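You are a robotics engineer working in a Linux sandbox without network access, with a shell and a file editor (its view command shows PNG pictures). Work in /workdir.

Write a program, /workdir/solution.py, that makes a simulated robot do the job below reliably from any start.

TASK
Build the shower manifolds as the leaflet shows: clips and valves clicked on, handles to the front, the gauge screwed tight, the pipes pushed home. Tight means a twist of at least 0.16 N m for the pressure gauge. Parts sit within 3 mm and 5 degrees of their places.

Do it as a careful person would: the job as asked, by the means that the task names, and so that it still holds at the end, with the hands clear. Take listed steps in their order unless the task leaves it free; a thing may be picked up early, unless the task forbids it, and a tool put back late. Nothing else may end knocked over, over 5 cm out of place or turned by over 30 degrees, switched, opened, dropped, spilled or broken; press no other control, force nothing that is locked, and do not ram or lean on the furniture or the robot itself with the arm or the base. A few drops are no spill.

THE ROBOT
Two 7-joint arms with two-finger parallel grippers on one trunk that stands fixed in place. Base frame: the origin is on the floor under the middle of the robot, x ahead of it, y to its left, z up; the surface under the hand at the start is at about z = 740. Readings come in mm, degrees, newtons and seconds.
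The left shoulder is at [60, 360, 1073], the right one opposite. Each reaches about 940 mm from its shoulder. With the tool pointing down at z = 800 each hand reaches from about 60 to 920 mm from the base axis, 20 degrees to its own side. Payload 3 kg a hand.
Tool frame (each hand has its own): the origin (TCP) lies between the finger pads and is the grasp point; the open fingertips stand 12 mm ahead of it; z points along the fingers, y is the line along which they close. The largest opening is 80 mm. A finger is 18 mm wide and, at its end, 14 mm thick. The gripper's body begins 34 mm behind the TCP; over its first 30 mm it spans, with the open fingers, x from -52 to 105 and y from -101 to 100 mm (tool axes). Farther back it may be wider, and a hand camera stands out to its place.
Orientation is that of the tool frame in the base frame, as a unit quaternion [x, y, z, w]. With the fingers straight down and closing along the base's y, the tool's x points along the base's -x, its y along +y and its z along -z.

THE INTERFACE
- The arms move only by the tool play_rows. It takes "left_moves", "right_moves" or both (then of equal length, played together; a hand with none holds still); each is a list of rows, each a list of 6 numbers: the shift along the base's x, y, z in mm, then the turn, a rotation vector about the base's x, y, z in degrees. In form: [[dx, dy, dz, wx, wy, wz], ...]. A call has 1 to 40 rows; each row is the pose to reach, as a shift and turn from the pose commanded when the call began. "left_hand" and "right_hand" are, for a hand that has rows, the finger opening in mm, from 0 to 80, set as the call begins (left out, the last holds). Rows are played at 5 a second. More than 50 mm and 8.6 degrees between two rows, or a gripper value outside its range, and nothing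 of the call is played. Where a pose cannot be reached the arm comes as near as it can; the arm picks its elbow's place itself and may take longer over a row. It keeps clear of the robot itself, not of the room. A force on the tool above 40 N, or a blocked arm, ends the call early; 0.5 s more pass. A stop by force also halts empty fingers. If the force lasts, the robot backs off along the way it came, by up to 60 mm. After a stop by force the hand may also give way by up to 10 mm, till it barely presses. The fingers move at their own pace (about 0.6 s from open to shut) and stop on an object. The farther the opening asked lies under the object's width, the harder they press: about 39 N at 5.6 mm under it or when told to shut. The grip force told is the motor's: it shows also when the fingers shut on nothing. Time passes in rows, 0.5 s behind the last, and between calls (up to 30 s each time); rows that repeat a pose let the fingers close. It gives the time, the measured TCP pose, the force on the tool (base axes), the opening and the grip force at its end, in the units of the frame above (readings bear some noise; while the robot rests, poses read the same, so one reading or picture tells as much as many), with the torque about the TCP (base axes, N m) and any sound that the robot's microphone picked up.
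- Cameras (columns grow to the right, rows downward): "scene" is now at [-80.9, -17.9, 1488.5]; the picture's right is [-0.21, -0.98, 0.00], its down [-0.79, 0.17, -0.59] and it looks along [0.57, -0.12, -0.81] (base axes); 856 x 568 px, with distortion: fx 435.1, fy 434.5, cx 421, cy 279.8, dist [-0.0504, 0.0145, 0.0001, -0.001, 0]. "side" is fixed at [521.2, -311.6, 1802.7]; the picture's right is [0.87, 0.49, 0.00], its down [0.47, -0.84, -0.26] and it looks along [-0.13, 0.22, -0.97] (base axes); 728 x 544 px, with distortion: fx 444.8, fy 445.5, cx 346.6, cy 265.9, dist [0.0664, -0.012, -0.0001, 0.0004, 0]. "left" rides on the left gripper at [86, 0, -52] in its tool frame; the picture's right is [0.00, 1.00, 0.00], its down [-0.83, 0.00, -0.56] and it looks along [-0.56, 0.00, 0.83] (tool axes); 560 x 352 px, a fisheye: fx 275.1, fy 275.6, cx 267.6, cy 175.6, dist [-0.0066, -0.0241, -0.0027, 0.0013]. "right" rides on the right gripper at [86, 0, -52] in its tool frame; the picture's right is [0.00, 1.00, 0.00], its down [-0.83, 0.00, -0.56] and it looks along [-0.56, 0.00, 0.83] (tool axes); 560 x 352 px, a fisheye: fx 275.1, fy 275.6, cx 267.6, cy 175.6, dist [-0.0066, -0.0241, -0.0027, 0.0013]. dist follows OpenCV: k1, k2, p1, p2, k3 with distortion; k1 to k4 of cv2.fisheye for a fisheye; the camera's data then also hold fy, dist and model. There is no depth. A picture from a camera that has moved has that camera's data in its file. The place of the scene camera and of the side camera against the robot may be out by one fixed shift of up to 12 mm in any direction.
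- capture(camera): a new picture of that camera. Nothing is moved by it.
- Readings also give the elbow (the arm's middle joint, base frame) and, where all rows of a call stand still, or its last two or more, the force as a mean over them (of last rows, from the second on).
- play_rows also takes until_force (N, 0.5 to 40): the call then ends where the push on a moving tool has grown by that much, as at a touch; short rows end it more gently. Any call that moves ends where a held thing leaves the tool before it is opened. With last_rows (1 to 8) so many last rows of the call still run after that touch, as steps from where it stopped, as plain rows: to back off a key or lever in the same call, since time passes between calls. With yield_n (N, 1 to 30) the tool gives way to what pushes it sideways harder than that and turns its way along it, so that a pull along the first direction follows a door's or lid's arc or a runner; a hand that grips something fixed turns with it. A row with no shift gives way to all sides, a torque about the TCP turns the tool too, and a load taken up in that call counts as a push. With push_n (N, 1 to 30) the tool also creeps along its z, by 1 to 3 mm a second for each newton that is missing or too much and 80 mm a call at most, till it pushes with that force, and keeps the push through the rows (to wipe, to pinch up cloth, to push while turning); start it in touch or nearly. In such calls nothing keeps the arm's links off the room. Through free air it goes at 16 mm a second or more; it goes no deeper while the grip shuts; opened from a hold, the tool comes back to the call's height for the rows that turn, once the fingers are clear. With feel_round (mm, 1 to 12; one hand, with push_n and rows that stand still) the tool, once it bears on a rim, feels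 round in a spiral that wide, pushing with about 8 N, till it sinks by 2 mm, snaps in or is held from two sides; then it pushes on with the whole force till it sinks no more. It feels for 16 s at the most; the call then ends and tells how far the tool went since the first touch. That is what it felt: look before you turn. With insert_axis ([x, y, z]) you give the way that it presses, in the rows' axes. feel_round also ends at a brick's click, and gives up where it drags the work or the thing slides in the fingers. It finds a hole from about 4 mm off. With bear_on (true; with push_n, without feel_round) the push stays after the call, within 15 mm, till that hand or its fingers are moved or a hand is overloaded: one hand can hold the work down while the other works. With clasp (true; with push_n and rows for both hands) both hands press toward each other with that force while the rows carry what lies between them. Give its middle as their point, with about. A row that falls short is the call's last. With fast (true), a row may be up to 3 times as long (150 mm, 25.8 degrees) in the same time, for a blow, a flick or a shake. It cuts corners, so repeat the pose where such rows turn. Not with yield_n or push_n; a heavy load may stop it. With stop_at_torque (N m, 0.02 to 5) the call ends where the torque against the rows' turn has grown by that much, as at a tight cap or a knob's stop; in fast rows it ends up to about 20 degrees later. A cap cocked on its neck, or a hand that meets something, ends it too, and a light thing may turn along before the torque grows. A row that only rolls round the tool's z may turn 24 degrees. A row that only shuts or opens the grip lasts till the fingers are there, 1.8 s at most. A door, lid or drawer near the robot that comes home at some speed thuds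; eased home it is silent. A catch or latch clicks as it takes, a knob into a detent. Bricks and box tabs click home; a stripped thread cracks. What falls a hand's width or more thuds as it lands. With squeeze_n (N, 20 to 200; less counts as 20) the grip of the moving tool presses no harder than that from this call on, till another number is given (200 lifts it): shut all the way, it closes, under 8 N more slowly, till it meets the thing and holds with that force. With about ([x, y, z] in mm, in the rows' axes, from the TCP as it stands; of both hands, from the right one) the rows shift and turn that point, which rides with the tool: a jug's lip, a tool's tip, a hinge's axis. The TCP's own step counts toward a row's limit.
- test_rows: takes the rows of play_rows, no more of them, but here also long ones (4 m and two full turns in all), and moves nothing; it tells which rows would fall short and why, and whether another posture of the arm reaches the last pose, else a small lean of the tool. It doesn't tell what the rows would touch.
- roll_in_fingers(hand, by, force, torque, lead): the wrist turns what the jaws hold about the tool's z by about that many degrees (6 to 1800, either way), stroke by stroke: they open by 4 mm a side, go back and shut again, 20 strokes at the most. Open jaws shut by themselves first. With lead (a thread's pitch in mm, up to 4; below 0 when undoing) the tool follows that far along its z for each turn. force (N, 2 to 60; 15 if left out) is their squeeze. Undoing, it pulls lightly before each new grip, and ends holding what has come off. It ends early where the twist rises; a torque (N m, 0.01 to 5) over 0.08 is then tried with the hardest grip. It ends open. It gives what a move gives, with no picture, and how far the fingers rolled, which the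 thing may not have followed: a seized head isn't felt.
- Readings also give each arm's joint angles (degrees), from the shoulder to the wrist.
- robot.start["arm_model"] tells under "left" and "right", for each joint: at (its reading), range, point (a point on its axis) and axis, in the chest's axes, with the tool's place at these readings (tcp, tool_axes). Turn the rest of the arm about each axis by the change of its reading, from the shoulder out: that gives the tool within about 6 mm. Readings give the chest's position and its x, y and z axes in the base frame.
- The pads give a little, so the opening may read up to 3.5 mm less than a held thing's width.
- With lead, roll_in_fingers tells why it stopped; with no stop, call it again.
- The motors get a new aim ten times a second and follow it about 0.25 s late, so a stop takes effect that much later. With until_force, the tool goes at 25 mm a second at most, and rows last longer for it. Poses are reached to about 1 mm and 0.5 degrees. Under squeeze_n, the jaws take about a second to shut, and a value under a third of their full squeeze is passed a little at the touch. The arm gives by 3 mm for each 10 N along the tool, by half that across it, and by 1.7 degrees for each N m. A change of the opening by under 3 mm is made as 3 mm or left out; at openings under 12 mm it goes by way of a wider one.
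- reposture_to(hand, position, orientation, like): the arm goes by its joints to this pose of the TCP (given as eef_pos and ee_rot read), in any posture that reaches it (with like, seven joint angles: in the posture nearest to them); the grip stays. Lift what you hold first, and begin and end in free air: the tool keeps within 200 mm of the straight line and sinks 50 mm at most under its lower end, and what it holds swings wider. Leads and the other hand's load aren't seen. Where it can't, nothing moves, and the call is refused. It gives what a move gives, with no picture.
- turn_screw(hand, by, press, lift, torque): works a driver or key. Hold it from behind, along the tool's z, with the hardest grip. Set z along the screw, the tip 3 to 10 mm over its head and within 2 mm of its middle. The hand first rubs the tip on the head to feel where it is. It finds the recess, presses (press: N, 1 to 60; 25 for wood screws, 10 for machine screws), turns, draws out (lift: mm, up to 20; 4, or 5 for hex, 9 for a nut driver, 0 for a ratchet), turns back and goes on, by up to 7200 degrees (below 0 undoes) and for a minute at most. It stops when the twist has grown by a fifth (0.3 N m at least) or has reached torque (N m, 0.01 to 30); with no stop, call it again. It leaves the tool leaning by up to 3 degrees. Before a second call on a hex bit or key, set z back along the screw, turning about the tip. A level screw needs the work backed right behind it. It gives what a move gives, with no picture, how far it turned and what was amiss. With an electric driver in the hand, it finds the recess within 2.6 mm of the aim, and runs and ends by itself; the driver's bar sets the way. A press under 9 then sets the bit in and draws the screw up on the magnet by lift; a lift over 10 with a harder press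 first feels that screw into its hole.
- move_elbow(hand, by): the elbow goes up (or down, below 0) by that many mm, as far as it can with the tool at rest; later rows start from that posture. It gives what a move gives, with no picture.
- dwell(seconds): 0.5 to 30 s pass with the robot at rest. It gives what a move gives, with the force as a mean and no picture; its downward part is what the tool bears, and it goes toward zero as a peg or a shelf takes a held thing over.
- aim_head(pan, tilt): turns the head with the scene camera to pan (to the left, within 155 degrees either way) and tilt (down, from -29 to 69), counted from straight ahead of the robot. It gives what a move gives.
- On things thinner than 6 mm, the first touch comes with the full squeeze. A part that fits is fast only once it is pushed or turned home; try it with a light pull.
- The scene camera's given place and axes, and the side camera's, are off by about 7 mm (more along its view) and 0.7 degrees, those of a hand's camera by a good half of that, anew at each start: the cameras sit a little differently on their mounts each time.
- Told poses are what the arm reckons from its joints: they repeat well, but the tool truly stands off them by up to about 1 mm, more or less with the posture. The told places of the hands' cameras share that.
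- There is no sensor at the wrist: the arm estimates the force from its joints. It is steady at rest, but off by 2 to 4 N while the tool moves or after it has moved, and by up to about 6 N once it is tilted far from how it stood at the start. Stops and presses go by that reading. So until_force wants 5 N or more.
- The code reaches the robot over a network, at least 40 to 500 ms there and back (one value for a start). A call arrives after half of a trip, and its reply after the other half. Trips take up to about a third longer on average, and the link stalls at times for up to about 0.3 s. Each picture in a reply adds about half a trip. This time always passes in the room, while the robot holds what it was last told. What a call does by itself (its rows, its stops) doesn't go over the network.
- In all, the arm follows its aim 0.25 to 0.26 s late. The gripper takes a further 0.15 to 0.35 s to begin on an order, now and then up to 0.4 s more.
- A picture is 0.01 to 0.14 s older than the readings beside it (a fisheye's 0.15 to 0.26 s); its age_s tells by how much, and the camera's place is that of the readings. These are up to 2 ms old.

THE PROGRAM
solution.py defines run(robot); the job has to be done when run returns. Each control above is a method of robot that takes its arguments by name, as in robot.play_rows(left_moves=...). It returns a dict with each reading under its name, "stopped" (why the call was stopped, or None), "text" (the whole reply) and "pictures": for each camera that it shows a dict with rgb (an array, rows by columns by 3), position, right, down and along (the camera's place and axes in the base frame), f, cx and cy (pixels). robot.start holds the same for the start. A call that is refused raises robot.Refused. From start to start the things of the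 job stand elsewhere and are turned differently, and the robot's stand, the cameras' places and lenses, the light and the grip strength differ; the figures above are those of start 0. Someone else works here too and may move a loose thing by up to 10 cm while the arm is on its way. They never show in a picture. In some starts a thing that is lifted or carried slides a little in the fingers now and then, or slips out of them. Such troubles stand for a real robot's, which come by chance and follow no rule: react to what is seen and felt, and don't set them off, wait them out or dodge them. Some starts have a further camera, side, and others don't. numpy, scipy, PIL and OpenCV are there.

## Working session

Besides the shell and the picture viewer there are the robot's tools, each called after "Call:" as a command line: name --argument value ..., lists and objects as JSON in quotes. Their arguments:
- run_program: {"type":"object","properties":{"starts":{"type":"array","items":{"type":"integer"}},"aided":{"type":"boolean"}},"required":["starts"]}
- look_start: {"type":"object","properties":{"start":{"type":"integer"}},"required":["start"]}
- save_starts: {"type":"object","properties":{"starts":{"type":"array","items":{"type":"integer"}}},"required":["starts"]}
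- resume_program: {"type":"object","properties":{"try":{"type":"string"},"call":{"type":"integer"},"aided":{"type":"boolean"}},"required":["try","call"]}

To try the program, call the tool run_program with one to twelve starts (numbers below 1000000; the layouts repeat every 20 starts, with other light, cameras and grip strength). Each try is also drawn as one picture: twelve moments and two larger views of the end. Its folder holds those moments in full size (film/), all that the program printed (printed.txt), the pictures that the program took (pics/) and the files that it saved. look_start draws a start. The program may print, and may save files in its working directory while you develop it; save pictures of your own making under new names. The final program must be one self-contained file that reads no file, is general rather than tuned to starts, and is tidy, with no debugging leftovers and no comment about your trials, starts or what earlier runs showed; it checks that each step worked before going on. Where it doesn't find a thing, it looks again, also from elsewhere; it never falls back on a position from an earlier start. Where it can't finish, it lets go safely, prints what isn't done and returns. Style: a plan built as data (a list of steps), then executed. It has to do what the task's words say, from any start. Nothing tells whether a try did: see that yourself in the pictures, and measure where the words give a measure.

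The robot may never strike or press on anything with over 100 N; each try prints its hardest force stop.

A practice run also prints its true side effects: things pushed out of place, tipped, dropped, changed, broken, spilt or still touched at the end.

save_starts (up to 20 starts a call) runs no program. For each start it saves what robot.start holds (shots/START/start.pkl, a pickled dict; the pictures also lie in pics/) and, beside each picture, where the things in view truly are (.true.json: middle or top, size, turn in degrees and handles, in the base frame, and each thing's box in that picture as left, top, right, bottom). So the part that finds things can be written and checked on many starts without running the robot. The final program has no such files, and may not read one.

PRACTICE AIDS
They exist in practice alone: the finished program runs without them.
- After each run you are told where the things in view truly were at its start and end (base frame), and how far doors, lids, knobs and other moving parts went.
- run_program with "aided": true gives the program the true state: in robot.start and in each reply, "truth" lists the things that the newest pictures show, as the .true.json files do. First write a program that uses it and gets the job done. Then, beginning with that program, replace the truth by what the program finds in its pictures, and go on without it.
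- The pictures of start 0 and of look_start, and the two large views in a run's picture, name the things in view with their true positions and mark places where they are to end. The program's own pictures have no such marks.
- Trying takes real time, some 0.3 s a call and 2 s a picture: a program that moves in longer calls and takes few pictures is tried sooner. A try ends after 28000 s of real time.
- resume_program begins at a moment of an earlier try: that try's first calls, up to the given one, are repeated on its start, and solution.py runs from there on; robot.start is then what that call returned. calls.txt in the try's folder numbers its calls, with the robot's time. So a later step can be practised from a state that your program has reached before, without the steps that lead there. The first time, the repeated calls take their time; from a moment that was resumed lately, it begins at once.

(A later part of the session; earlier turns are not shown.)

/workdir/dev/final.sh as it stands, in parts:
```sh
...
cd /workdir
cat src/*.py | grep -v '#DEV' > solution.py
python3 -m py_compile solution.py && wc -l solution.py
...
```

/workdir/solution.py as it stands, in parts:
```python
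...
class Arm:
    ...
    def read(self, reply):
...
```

```bash
cd /workdir && cat dev/final.sh && wc -l solution.py src/*.py && python3 - <<'E'
import re
L=open('solution.py').read().split('\n')
for i,l in enumerate(L):
    if (l.startswith('def ') or l.startswith('class ') or l.startswith('# ---') or l.startswith('@')) and i>2:
        if not (L[i-1]=='' and L[i-2]=='') and not L[i-1].startswith('@'):
            print(i+1, repr(L[i-2][:50]), repr(L[i-1][:50]), repr(l[:60]))
E
```

```text
#!/bin/bash
cd /workdir
cat src/*.py | grep -v '#DEV' > solution.py
python3 -m py_compile solution.py && wc -l solution.py
grep -nE '\blog\(|note_|dev_|truth' solution.py | grep -v 'np\.log'
python3 - <<'P'
import ast,re,collections
s=open('/workdir/solution.py').read(); t=ast.parse(s)
words=collections.Counter(re.findall(r'[A-Za-z_]\w*',s))
defs=set()
for n in ast.walk(t):
    if isinstance(n,(ast.FunctionDef,ast.ClassDef)): defs.add(n.name)
    if isinstance(n,ast.Name) and isinstance(n.ctx,ast.Store): defs.add(n.id)
print('once:',sorted(d for d in defs if words[d]==1))
st={n.attr for n in ast.walk(t) if isinstance(n,ast.Attribute) and isinstance(n.ctx,ast.Store)}
ld={n.attr for n in ast.walk(t) if isinstance(n,ast.Attribute) and isinstance(n.ctx,ast.Load)}
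print('attrs never read:',st-ld)
for f in ast.walk(t):
    if isinstance(f,ast.FunctionDef):
        S={n.id for n in ast.walk(f) if isinstance(n,ast.Name) and isinstance(n.ctx,ast.Store)}|{a.arg for a in f.args.args}
        L={n.id for n in ast.walk(f) if isinstance(n,ast.Name) and isinstance(n.ctx,ast.Load)}
        u={x for x in S-L if not x.startswith('_') and x!='self'}
        if u: print('unused in',f.name,u)
print('long:',[(i+1,len(l)) for i,l in enumerate(s.split('\n')) if len(l)>130])
P
  2286 solution.py
   209 src/a_geom.py
   108 src/b_models.py
   185 src/c_vision.py
   231 src/d_arm.py
   357 src/e_find.py
   112 src/f_bench.py
   137 src/g_move.py
   121 src/h_survey.py
   285 src/i_hold.py
   228 src/j_handle.py
   288 src/k_mount.py
    60 src/z_plan.py
  4607 total
11 'from scipy.spatial.transform import Rotation' '' '# ----------------------------------------------------------'
287 'PLATE_POINTS = surface_points([s for s in PLATE if' '' '# ----------------------------------------------------------'
320 '# ------------------------------------------------' '' 'class View:'
505 '# ------------------------------------------------' '' 'class Trouble(Exception):'
728 '# ------------------------------------------------' '' 'class Part:'
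1730 '# ------------------------------------------------' '' 'def hover(part, tool):'
2232 '# ------------------------------------------------' '' 'class Step:'
```

```bash
cd /workdir && diff dev/final_v2.py solution.py; cat /tmp/sub.py; cat dev/sheet.py
```

```text
993c993
<     """Like refine, but what stands out from a part (a handle, a stem, the ports) is looked for at other turns too."""
---
>     """Like refine, but what stands out from a part (a handle, a stem, legs, ports) is looked for at other turns too."""
1000a1001,1002
>     elif part.kind == "clip" and abs(pose.R[2, 0]) > 0.7 and share < 0.8:
>         rivals = [pose @ Pose((0, 0, 30), turn(180 * EX))]
1147c1149
<     """What is known of the things on the table."""
---
>     """What is known of the things on the table. Until the leaflet is seen, it is taken to stand right behind the work."""
1421c1423
<     spots += sorted((bench.plate((0, y, 0)) for y in (560, -560)), key=lambda s: np.linalg.norm(s - where))
---
>     spots.append(bench.plate((0, -560, 0)))
2258a2261
>     mishaps = (Trouble, ValueError, robot.Refused)
2273c2276
<         except (Trouble, robot.Refused) as error:
---
>         except mishaps as error:
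2282c2285
<         except (Trouble, robot.Refused) as error:
---
>         except mishaps as error:
def sub(p,old,new):
    s=open('/workdir/'+p).read(); assert s.count(old)==1,(p,s.count(old),old); open('/workdir/'+p,'w').write(s.replace(old,new))
import sys,pickle,numpy as np,cv2
from PIL import Image
def sheet(ims,cols,out,s=1.0):
    ims=[cv2.resize(i,None,fx=s,fy=s,interpolation=cv2.INTER_CUBIC) for i in ims]
    h=max(i.shape[0] for i in ims); w=max(i.shape[1] for i in ims)
    W=np.zeros((h*((len(ims)+cols-1)//cols),w*cols,3),np.uint8)
    for k,i in enumerate(ims):
        if i.ndim==2: i=np.dstack([i]*3)
        W[k//cols*h:k//cols*h+i.shape[0],k%cols*w:k%cols*w+i.shape[1]]=i
    Image.fromarray(W).save(out)
def rd(f):
    p=pickle.load(open(f,'rb'))
    if isinstance(p,dict) and p.get('png') is not None: p['rgb']=cv2.imdecode(p['png'],1)
    return p
if __name__=='__main__':
    d,cols,s=sys.argv[1],int(sys.argv[2]),float(sys.argv[3])
    ims=[]
    for n in sys.argv[4:]:
        p=rd(f'{d}/{n}.pkl'); im=p['rgb']
        if p['model']=='fisheye': im=im[::-1,::-1]
        ims.append(np.ascontiguousarray(im))
    sheet(ims,cols,'/workdir/v/a.png',s)
```

```bash
cd /workdir && sed -n 1,505p solution.py
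```

```text
"""Builds the shower manifolds: finds the parts with the hands' cameras and mounts them in the leaflet's order."""

from collections import Counter, namedtuple

import cv2
import numpy as np
from scipy import ndimage
from scipy.spatial import cKDTree
from scipy.spatial.transform import Rotation

# ---------------------------------------------------------------- poses

EX, EY, EZ = np.eye(3)
DOWN = np.diag([-1.0, 1.0, -1.0])


def vec(*values):
    return np.array(values, float)


def unit(v):
    return v / (np.linalg.norm(v, axis=-1, keepdims=True) + 1e-12)


def turn(rotvec):
    """Rotation matrix of a rotation vector in degrees."""
    return cv2.Rodrigues(np.radians(np.asarray(rotvec, float)))[0]


def rotvec(R):
    return Rotation.from_matrix(R).as_rotvec(degrees=True)


def angle(u, v):
    return float(np.degrees(np.arccos(np.clip(unit(u) @ unit(v), -1, 1))))


def heading(v):
    return float(np.degrees(np.arctan2(v[1], v[0])))


def wrap(a, period=360.0):
    return (a + period / 2) % period - period / 2


class Pose:
    """A rigid placement: a local point p lies at R p + t."""

    def __init__(self, t=(0, 0, 0), R=None):
        self.t = np.array(t, float)
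        self.R = np.eye(3) if R is None else np.array(R, float)

    def __matmul__(self, other):
        return Pose(self(other.t), self.R @ other.R)

    def __call__(self, points):
        return np.asarray(points, float) @ self.R.T + self.t

    def inv(self):
        return Pose(-self.t @ self.R, self.R.T)

    def shifted(self, d):
        return Pose(self.t + d, self.R)

    def nudged(self, x):
        """Shifted by x[:3] and turned by x[3:6] about its own origin, in the outer axes."""
        return Pose(self.t + x[:3], turn(x[3:6]) @ self.R)

    def gap(self, other):
        """Distance in mm and angle in degrees to another pose."""
        return float(np.linalg.norm(self.t - other.t)), float(np.linalg.norm(rotvec(self.R @ other.R.T)))


def level(t, yaw):
    return Pose(t, turn(yaw * EZ))


# ---------------------------------------------------------------- shapes

CORNERS = vec(*[(x, y, z) for x in (-1, 1) for y in (-1, 1) for z in (-1, 1)])
RIMS = vec(*[(np.cos(a), np.sin(a), z) for a in np.radians(range(0, 360, 30)) for z in (-1, 1)])


class Solid:
    """A box, or a cylinder along its own z, with half sizes and a colour."""

    def __init__(self, is_round, colour, pose, half):
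        self.round, self.colour, self.pose, self.half = is_round, colour, pose, np.array(half, float)

    def at(self, pose):
        return Solid(self.round, self.colour, pose @ self.pose, self.half)

    def corners(self):
        return self.pose((RIMS if self.round else CORNERS) * self.half)

    def hit(self, origin, rays):
        """Distance along each ray to the solid, inf where it misses."""
        o = (origin - self.pose.t) @ self.pose.R / self.half
        d = rays @ self.pose.R / self.half
        d = np.where(np.abs(d) < 1e-9, 1e-9, d)
        a, b = (-1 - o) / d, (1 - o) / d
        near, far = np.minimum(a, b), np.maximum(a, b)
        if self.round:
            qa = d[:, 0] ** 2 + d[:, 1] ** 2
            qb = d[:, :2] @ o[:2]
            disc = qb * qb - qa * (o[:2] @ o[:2] - 1)
            root = np.sqrt(np.maximum(disc, 0))
            near = np.where(disc > 0, np.maximum((-qb - root) / qa, near[:, 2]), np.inf)
            far = np.minimum((-qb + root) / qa, far[:, 2])
        else:
            near, far = near.max(1), far.min(1)
        return np.where((near <= far) & (near > 0), near, np.inf)

    def distance(self, points):
        """Signed distance of points from the surface."""
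        q = np.abs((points - self.pose.t) @ self.pose.R)
        if self.round:
            q = np.stack([np.hypot(q[..., 0], q[..., 1]), q[..., 2]], -1) - self.half[1:]
        else:
            q = q - self.half
        return np.linalg.norm(np.maximum(q, 0), axis=-1) + np.minimum(q.max(-1), 0)

    def normals(self, points):
        """The outward normals at points on a box."""
        q = (points - self.pose.t) @ self.pose.R / self.half
        return (np.sign(q) * (np.abs(q) == np.abs(q).max(1, keepdims=True))) @ self.pose.R.T

    def edges(self, eye, step):
        """Points (in units of the half sizes) and tangents of the lines that may show from eye."""
        def spread(half):
            n = int(np.clip(round(2 * half / step), 1, 40))
            return (np.arange(n) + 0.5) * 2 / n - 1

        points, tangents = [], []
        if self.round:
            a = np.pi * spread(np.pi * self.half[0])
            for z in (-1, 1):
                points.append(np.stack([np.cos(a), np.sin(a), 0 * a + z], 1))
                tangents.append(np.stack([-np.sin(a), np.cos(a), 0 * a], 1))
            e = (eye - self.pose.t) @ self.pose.R
            ratio = self.half[0] / (np.hypot(e[0], e[1]) + 1e-9)
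            z = spread(self.half[2])
            for side in (-1, 1) if ratio < 0.9 else ():
                b = np.arctan2(e[1], e[0]) + side * np.arccos(ratio)
                points.append(np.stack([0 * z + np.cos(b), 0 * z + np.sin(b), z], 1))
                tangents.append(np.tile(EZ, (len(z), 1)))
        else:
            for k in range(3):
                s = spread(self.half[k])
                for u, v in ((-1, -1), (-1, 1), (1, -1), (1, 1)):
                    points.append(np.roll(np.stack([s, 0 * s + u, 0 * s + v], 1), k, 1))
                    tangents.append(np.tile(np.eye(3)[k], (len(s), 1)))
        return np.vstack(points), np.vstack(tangents) @ self.pose.R.T


def box(colour, xs, ys, zs):
    lo, hi = np.sort([xs, ys, zs], 1).T
    return Solid(False, colour, Pose((lo + hi) / 2), (hi - lo) / 2)


def rod(colour, radius, span, axis=2, at=(0, 0, 0)):
    direction = np.eye(3)[axis]
    pose = Pose(vec(*at) + direction * np.mean(span), np.roll(np.eye(3), 2 - axis, 1))
    return Solid(True, colour, pose, (radius, radius, abs(span[1] - span[0]) / 2))


def placed(solids, pose):
    return [s.at(pose) for s in solids]


def cast(solids, origin, rays):
    """For each ray the distance to the nearest solid and its index (-1: none)."""
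    depth, index = np.full(len(rays), np.inf), np.full(len(rays), -1)
    for i, s in enumerate(solids):
        to = s.pose.t - origin
        reach = to @ to - s.half @ s.half
        pick = np.flatnonzero(rays @ to > np.sqrt(reach)) if reach > 0 else np.arange(len(rays))
        if len(pick):
            d = s.hit(origin, rays[pick])
            nearer = d < depth[pick]
            depth[pick[nearer]], index[pick[nearer]] = d[nearer], i
    return depth, index


def surface_points(solids, step=5.0):
    """Points spread over the edges and faces of the solids."""
    points = []
    for s in solids:
        axes = [np.linspace(-1, 1, int(2 * h / step) + 2) for h in s.half]
        u = np.stack(np.meshgrid(*axes, indexing="ij"), -1).reshape(-1, 3)
        u = u[np.abs(u).max(1) == 1]
        if s.round:
            u[:, :2] *= (np.abs(u[:, :2]).max(1) / (np.linalg.norm(u[:, :2], axis=1) + 1e-9))[:, None]
        points.append(s.pose(u * s.half))
    return np.vstack(points)


def clearance(points, solids, far=60.0):
    """The least distance from the points to the solids, or far if it is more."""
    lo, hi = points.min(0), points.max(0)
    for s in solids:
        extent = np.abs(s.pose.R) @ s.half
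        if (np.maximum(lo - s.pose.t, s.pose.t - hi) - extent).max() < far:
            near = points[(np.abs(points - s.pose.t) < extent + max(far, 0)).all(1)]
            if len(near):
                far = min(far, float(s.distance(near).min()))
    return far


# ---------------------------------------------------------------- the things

ROW_X = {"red": 55.0, "blue": -55.0}
CRADLE_Y = (92.0, -92.0)
SEAT_Z = 14.0
BAR = 24.0
PITCH = 55.0
PORT_Z = 28.0
STUB_TOP = 48.0
BOARD = 6.0
TRAY = vec(165, 115)
TRAY_HEIGHT = 12.0
RAIL = 8.0


def plate_solids():
    """Origin in the middle of the top face, x from the cold row to the hot row."""
    cradle = [box("black", (-12.65, 12.65), (-8.05, 8.05), (0, 13.75))]
    for a in (-1, 1):
        cradle.append(box("black", (a * 12.65, a * 20.4), (-8.05, 8.05), (0, 37)))
        cradle += [box("black", (a * 20.4, a * 26), (b * 8.6, b * 12.4), (0, 28.5)) for b in (-1, 1)]
    solids = [box("grey", (-109.7, 109.7), (-169.8, 169.8), (-0.5, 0)),
              box("unseen", (-109.6, 109.6), (-169.7, 169.7), (-BOARD, -0.5))]
    for colour, x in ROW_X.items():
        solids.append(box(colour, (x - 30.1, x + 30.1), (124.9, 165.4), (0, 0.05)))
        for y in CRADLE_Y:
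            solids += placed(cradle, Pose((x, y, 0)))
    return solids


def manifold_solids(colour):
    """Origin under the middle port, x from the coloured inlet to the closed end."""
    axis = (0, 0, BAR / 2)
    solids = [box("brass", (-104.5, 104.5), (-11.7, 11.7), (0.3, BAR - 0.3)), rod(colour, 10.9, (-157.7, -118), 0, axis),
              rod("unseen", 14.6, (-118, -104.5), 0, axis), rod("unseen", 14.6, (104.5, 117), 0, axis)]
    for x in (-PITCH / 2, PITCH / 2):
        solids.append(box(colour, (x - 9.2, x + 9.2), (-12, 12), (0.6, BAR)))
    for x in (-PITCH, 0, PITCH):
        solids.append(rod("brass", 11, (BAR - 0.3, PORT_Z), 2, (x, 0, 0)))
        stud = colour == "red" and x > 0
        solids.append(rod("brass", 5, (PORT_Z, 40), 2, (x, 0, 0)) if stud
                      else rod("copper", 7.3, (PORT_Z, STUB_TOP - 0.4), 2, (x, 0, 0)))
    return solids


def clip_solids(_colour):
    """Origin between the feet, x along the bridge."""
    legs = [box("pale", (s * 21.2, s * 25.9), (-7.3, 7.3), (0.3, 23.8)) for s in (-1, 1)]
    return legs + [box("pale", (-25.3, 25.3), (-7.3, 7.3), (23.8, 29.7))]


def gauge_solids(colour):
    """Origin under the nut."""
    return [rod(colour, 24.8, (26, 45.8)), rod("white", 22.1, (45, 45.85)), rod("brass", 10.5, (0, 26))]


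def valve_solids(colour, waist=31.0):
    """Origin in the lower mouth, the handle toward -x. The brass waist lies a little nearer to the lower end."""
    return [rod(colour, 12.75, (0.1, waist - 11)), rod(colour, 12.75, (waist + 11, 63.9)),
            rod("brass", 11.4, (waist - 11, waist + 11)), rod("brass", 3, (-18, -10), 0, (0, 0, waist)),
            box(colour, (-27, -17), (-4.25, 4.25), (waist - 16.2, waist + 16.2))]


END_FOR_END = Pose((0, 0, 64), turn(180 * EX))


def pipe_solids(colour):
    """Origin in the lower mouth."""
    return [rod(colour, 7.75, (0, 90)), rod("hole", 5.3, (-0.05, 1)), rod("hole", 5.3, (89, 90.05))]


SOLIDS = {"manifold": manifold_solids, "clip": clip_solids, "gauge": gauge_solids,
          "valve": valve_solids, "pipe": pipe_solids}
POINTS = {kind: surface_points(solids("red"), 3.5) for kind, solids in SOLIDS.items()}
PLATE = plate_solids()
PLATE_POINTS = surface_points([s for s in PLATE if s.colour == "black"], 3.0)

# ---------------------------------------------------------------- the hand

CAMERA = Pose((86, 0, -52), Rotation.from_matrix([[0, -0.8268, -0.5625], [1, 0, 0], [0, -0.5625, 0.8268]]).as_matrix())


def pad_solids(opening):
    """The finger ends as the hand's camera sees them."""
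    solids = []
    for s in (-1, 1):
        def across(a, b):
            return s * (opening / 2 + a), s * (opening / 2 + b)

        solids += [box("black", (-10.1, 9), across(0.6, 8.9), (-5.6, 8.6)),
                   box("white", (-10.1, 9), across(8.9, 13.8), (-5.6, 8.6)),
                   box("unseen", (-10, 8), across(-1, 1.5), (-6, 11)),
                   box("unseen", (-10, 10), across(10.5, 30), (-40, -7))]
    return solids


def hand_solids(opening, pad=0.0):
    """Fingers (the first four), body, camera and wrist, as room that the hand takes up."""
    solids = []
    for s in (-1, 1):
        o = opening / 2
        solids += [box("hand", (-9.5 - pad, 9.5 + pad), (s * (o - pad), s * (o + 14 + pad)), (-9 - pad, 11.5)),
                   box("hand", (-10.5, 10.5), (s * (o + 6), s * (o + 26)), (-34, -9))]
    return solids + [box("hand", (-22, 22), (-101, 101), (-100, -34)), box("hand", (-53, -22), (-20, 20), (-92, -46)),
                     box("hand", (68, 106), (-17, 17), (-72, -34)), box("hand", (22, 75), (-7, 7), (-92, -58)),
                     rod("hand", 52, (-260, -100))]


# ---------------------------------------------------------------- pictures

class View:
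    """A picture with its camera's pose (x right, y down, z along)."""

    def __init__(self, picture, mount=None):
        self.picture = picture
        self.rgb = np.asarray(picture["rgb"], np.float32)
        self.fisheye = picture.get("model") == "fisheye"
        self.focal = vec(picture["f"], picture.get("fy", picture["f"]))
        self.centre = vec(picture["cx"], picture["cy"])
        self.k = np.concatenate([np.asarray(picture.get("dist", []), float), np.zeros(5)])
        axes = np.array([picture["right"], picture["down"], picture["along"]], float).T
        self.told = Pose(picture["position"], Rotation.from_matrix(axes).as_matrix())
        self.pose = self.told if mount is None else self.told @ mount
        self.tool, self.blockers, self.maps = None, [], {}

    def _bend(self, s):
        k = self.k
        if self.fisheye:
            return 1 + s * (k[0] + s * (k[1] + s * (k[2] + s * k[3])))
        return 1 + s * (k[0] + s * (k[1] + s * k[4]))

    def project(self, points, pose=None):
        c = (pose or self.pose).inv()(points)
        r = np.hypot(c[..., 0], c[..., 1]) + 1e-9
        a = np.minimum(np.arctan2(r, c[..., 2]), 1.35 if self.fisheye else 1.0)
        a = a if self.fisheye else np.tan(a)
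        return self.centre + self.focal * c[..., :2] * (a * self._bend(a * a) / r)[..., None]

    def rays(self, pixels):
        q = (np.asarray(pixels, float) - self.centre) / self.focal
        r = np.linalg.norm(q, axis=-1) + 1e-9
        a = r
        for _ in range(8):
            a = r / self._bend(np.minimum(a * a, 2.0))
        a = a if self.fisheye else np.arctan(a)
        return np.concatenate([q * (np.sin(a) / r)[..., None], np.cos(a)[..., None]], -1) @ self.pose.R.T

    def inside(self, pixels, margin=4):
        size = vec(self.rgb.shape[1], self.rgb.shape[0])
        ok = ((pixels > margin) & (pixels < size - 1 - margin)).all(-1)
        if self.fisheye:
            ok &= np.linalg.norm((pixels - self.centre) / self.focal, axis=-1) < 0.93
        return ok

    def sample(self, pixels, image=None):
        image = self.rgb if image is None else image
        flat = np.asarray(pixels, np.float32).reshape(-1, 2)
        grid = np.resize(flat, (len(flat) // 1000 + 1, 1000, 2))
        out = cv2.remap(image, grid, None, cv2.INTER_LINEAR, borderMode=cv2.BORDER_REPLICATE)
        return out.reshape((-1,) + image.shape[2:])[:len(flat)].reshape(pixels.shape[:-1] + image.shape[2:])


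def likeness(colour, rgb):
    """Grows by about one from the usual surroundings to a thing of this colour."""
    r, g, b = rgb[..., 0], rgb[..., 1], rgb[..., 2]
    if colour == "red":
        return np.clip(((r - g - np.maximum(g - b, 0)) / (r + g + 12) - 0.12) / 0.2, 0, 1)
    if colour == "blue":
        return np.clip((b - r) / (b + r + 12), -0.05, 0.32) / 0.16
    if colour == "copper":
        return (r - g) / (r + g + 12) / 0.13
    if colour == "brass":
        return (r + g - 2 * b) / (r + g + 2 * b + 24) / 0.25
    if colour in ("white", "grey"):
        return np.log(b + 10) / 0.4
    return -np.log(r + g + b + 30) / 0.45


def shade(rgb):
    """Brightness and warmth, in units of what tells a pale face from its surroundings."""
    return np.log(rgb + 15) @ np.float32([[1.33, 5], [1.33, 0], [1.33, -5]])


def contrast(inner, inside, outside):
    """How clearly pairs of samples show borders of these colours, from 0 to 1. A pale face may be lighter or darker."""
    step = np.zeros(inside.shape[:-1])
    for colour in set(inner):
        a, b = inside[inner == colour], outside[inner == colour]
        if colour == "pale":
            step[inner == colour] = np.linalg.norm(shade(a) - shade(b), axis=-1)
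        else:
            step[inner == colour] = likeness(colour, a) - likeness(colour, b)
    return np.clip(step, 0, 1)


RANK = {"hole": 9, "red": 8, "blue": 8, "black": 7, "pale": 6, "white": 6, "copper": 5, "grey": 3, "brass": 2}
# Points on borders: the solid, the place on it and in the room, the pixel, the outward normal, the colour inside.
Borders = namedtuple("Borders", "index u points pixels normal inner")


def outline(view, solids, others, pose, step=3.5):
    """The borders of the solids' colours and pale faces that show to a camera at the pose."""
    parts = []
    for i, s in enumerate(solids):
        if s.colour in RANK:
            u, tangent = s.edges(pose.t, step * np.linalg.norm(s.pose.t - pose.t) / view.focal[0])
            parts.append((np.full(len(u), i), u, s.pose(u * s.half), tangent))
    index, u, points, tangent = (np.concatenate(column) for column in zip(*parts))
    pixels = view.project(points, pose)
    along = view.project(points + 0.2 * tangent, pose) - pixels
    normal = unit(along)[:, ::-1] * vec(1, -1)
    offsets = vec(-2.2, -0.25, 0.25, 2.2)
    rays = view.rays(pixels[:, None] + offsets[:, None] * normal[:, None]) @ view.pose.R @ pose.R.T
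    everything = solids + others
    depth, hit = (a.reshape(-1, 4) for a in cast(everything, pose.t, rays.reshape(-1, 3)))
    colours = np.array([s.colour for s in everything] + [""])[hit]
    rank = np.array([RANK.get(s.colour, 0.0) for s in everything] + [0.0])[hit]
    for i in np.unique(hit[colours == "pale"]):
        faces = everything[i].normals(pose.t + rays[hit == i] * depth[hit == i][:, None])
        rank[hit == i] += (faces @ vec(0.05, 0.11, 0.5)).round(3)
    same = (colours[:, :-1] == colours[:, 1:]) & (rank[:, :-1] == rank[:, 1:])
    flip = rank[:, 2] > rank[:, 1]
    normal[flip] *= -1
    inner = np.where(flip, colours[:, 2], colours[:, 1])
    distance = np.linalg.norm(points - pose.t, axis=1)
    keep = view.inside(pixels) & ~same[:, 1] & (colours != "unseen").all(1)
    keep &= np.where(inner == "pale", np.where(flip, same[:, 2], same[:, 0]), same[:, 0] & same[:, 2])
    keep &= ((hit[:, 1] == index) | (hit[:, 2] == index)) & (depth[:, 1:3].min(1) > distance - 4)
    keep &= ~((hit >= len(solids)) & (depth < distance[:, None] - 4)).any(1)
    inner = np.where((inner == "white") & (colours == "grey").any(1), "pale", inner)
    return Borders(*(column[keep] for column in (index, u, points, pixels, normal, inner)))


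def find_borders(view, pixels, normal, inner, span):
    """How far along each normal the border truly lies, and how clearly it shows."""
    t = np.arange(-span - 2.5, span + 2.51, 0.5)
    line = pixels[:, None] + t[:, None] * normal[:, None]
    side = normal[:, None, ::-1] * vec(1, -1)
    profile = (view.sample(line - side) + view.sample(line) + view.sample(line + side)) / 3
    step = contrast(inner, profile[:, 2:-8], profile[:, 8:-2])
    slope = np.linalg.norm(profile[:, 4:-6] - profile[:, 6:-4], axis=2)
    best = np.argmax(step * np.sqrt(slope) * np.exp(-0.5 * (t[5:-5] / span) ** 2), 1)
    rows = np.arange(len(pixels))
    window = profile[rows[:, None], best[:, None] + np.arange(11)]
    change = window[:, :3].mean(1) - window[:, -3:].mean(1)
    fall = np.maximum(((window[:, :-1] - window[:, 1:]) * unit(change)[:, None]).sum(2), 0)
    fall = np.maximum(fall - 0.3 * fall.max(1, keepdims=True), 0)
    offset = t[5:-5][best] + fall @ (np.arange(10) * 0.5 - 2.25) / (fall.sum(1) + 1e-6)
    return offset, np.clip(step[rows, best] * 2 - 0.3, 0, 1) * np.clip(np.linalg.norm(change, axis=1) / 25, 0, 1)


def fit(model, sigma, views, others=(), spans=(8, 5, 3, 2, 2), bloom=0.0, start=None):
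    """Fits parameters x (near zero, by sigma) so that the borders of model(x) meet those in the views.

    model(x) gives for each view the camera's pose and the solids; bloom is by how many pixels blur may swell or shrink them.
    Returns x, the share of the borders that were met, and their number.
    """
    sigma = np.asarray(sigma, float)
    free = np.flatnonzero(sigma > 0)
    x, share, count = np.zeros(len(sigma)) if start is None else np.array(start), 0.0, 0
    for span in spans:
        marks = []
        for view, (pose, solids) in zip(views, model(x)):
            index, u, points, pixels, normal, inner = outline(view, solids, list(others) + view.blockers, pose)
            offset, weight = find_borders(view, pixels, normal, inner, span) if len(u) else (u[:, 0], u[:, 0])
            slack = np.maximum(1.1, 0.55 * view.focal[0] / np.linalg.norm(points - pose.t, axis=1))
            marks.append((index, u, pixels + offset[:, None] * normal, normal, weight, slack))
        weight, slack = (np.concatenate([mark[k] for mark in marks]) for k in (4, 5))
        if len(weight) < 8:
            return x, 0.0, 0

        def misses(y):
            out = []
            for view, (pose, solids), (index, u, target, normal, *_) in zip(views, model(y), marks):
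                axes = np.array([s.pose.R * s.half for s in solids])[index]
                points = np.einsum("nij,nj->ni", axes, u) + np.array([s.pose.t for s in solids])[index]
                out.append(((view.project(points, pose) - target) * normal).sum(1))
            return np.concatenate(out)

        first = misses(x)
        J = np.stack([(misses(x + 0.02 * np.eye(len(x))[k]) - first) / 0.02 for k in free], 1)
        J, firmness = np.column_stack([J, np.ones(len(J))]), np.append(sigma[free], bloom + 1e-3) ** -2
        r = first
        for scale in np.geomspace(span, max(0.6, span / 5), 6):
            w = weight / (1 + (r / scale) ** 2) ** 2 / 1.08
            H = J.T @ (J * w[:, None]) + np.diag(firmness)
            dx = -np.linalg.solve(H, J.T @ (w * first) + np.append(x[free], 0) * firmness)
            r = first + J @ dx
        x[free] += dx[:-1]
        share, count = float(np.mean((np.abs(r) < slack) & (weight > 0.25))), len(r)
    return x, share, count


# ---------------------------------------------------------------- the arms

class Trouble(Exception):
```

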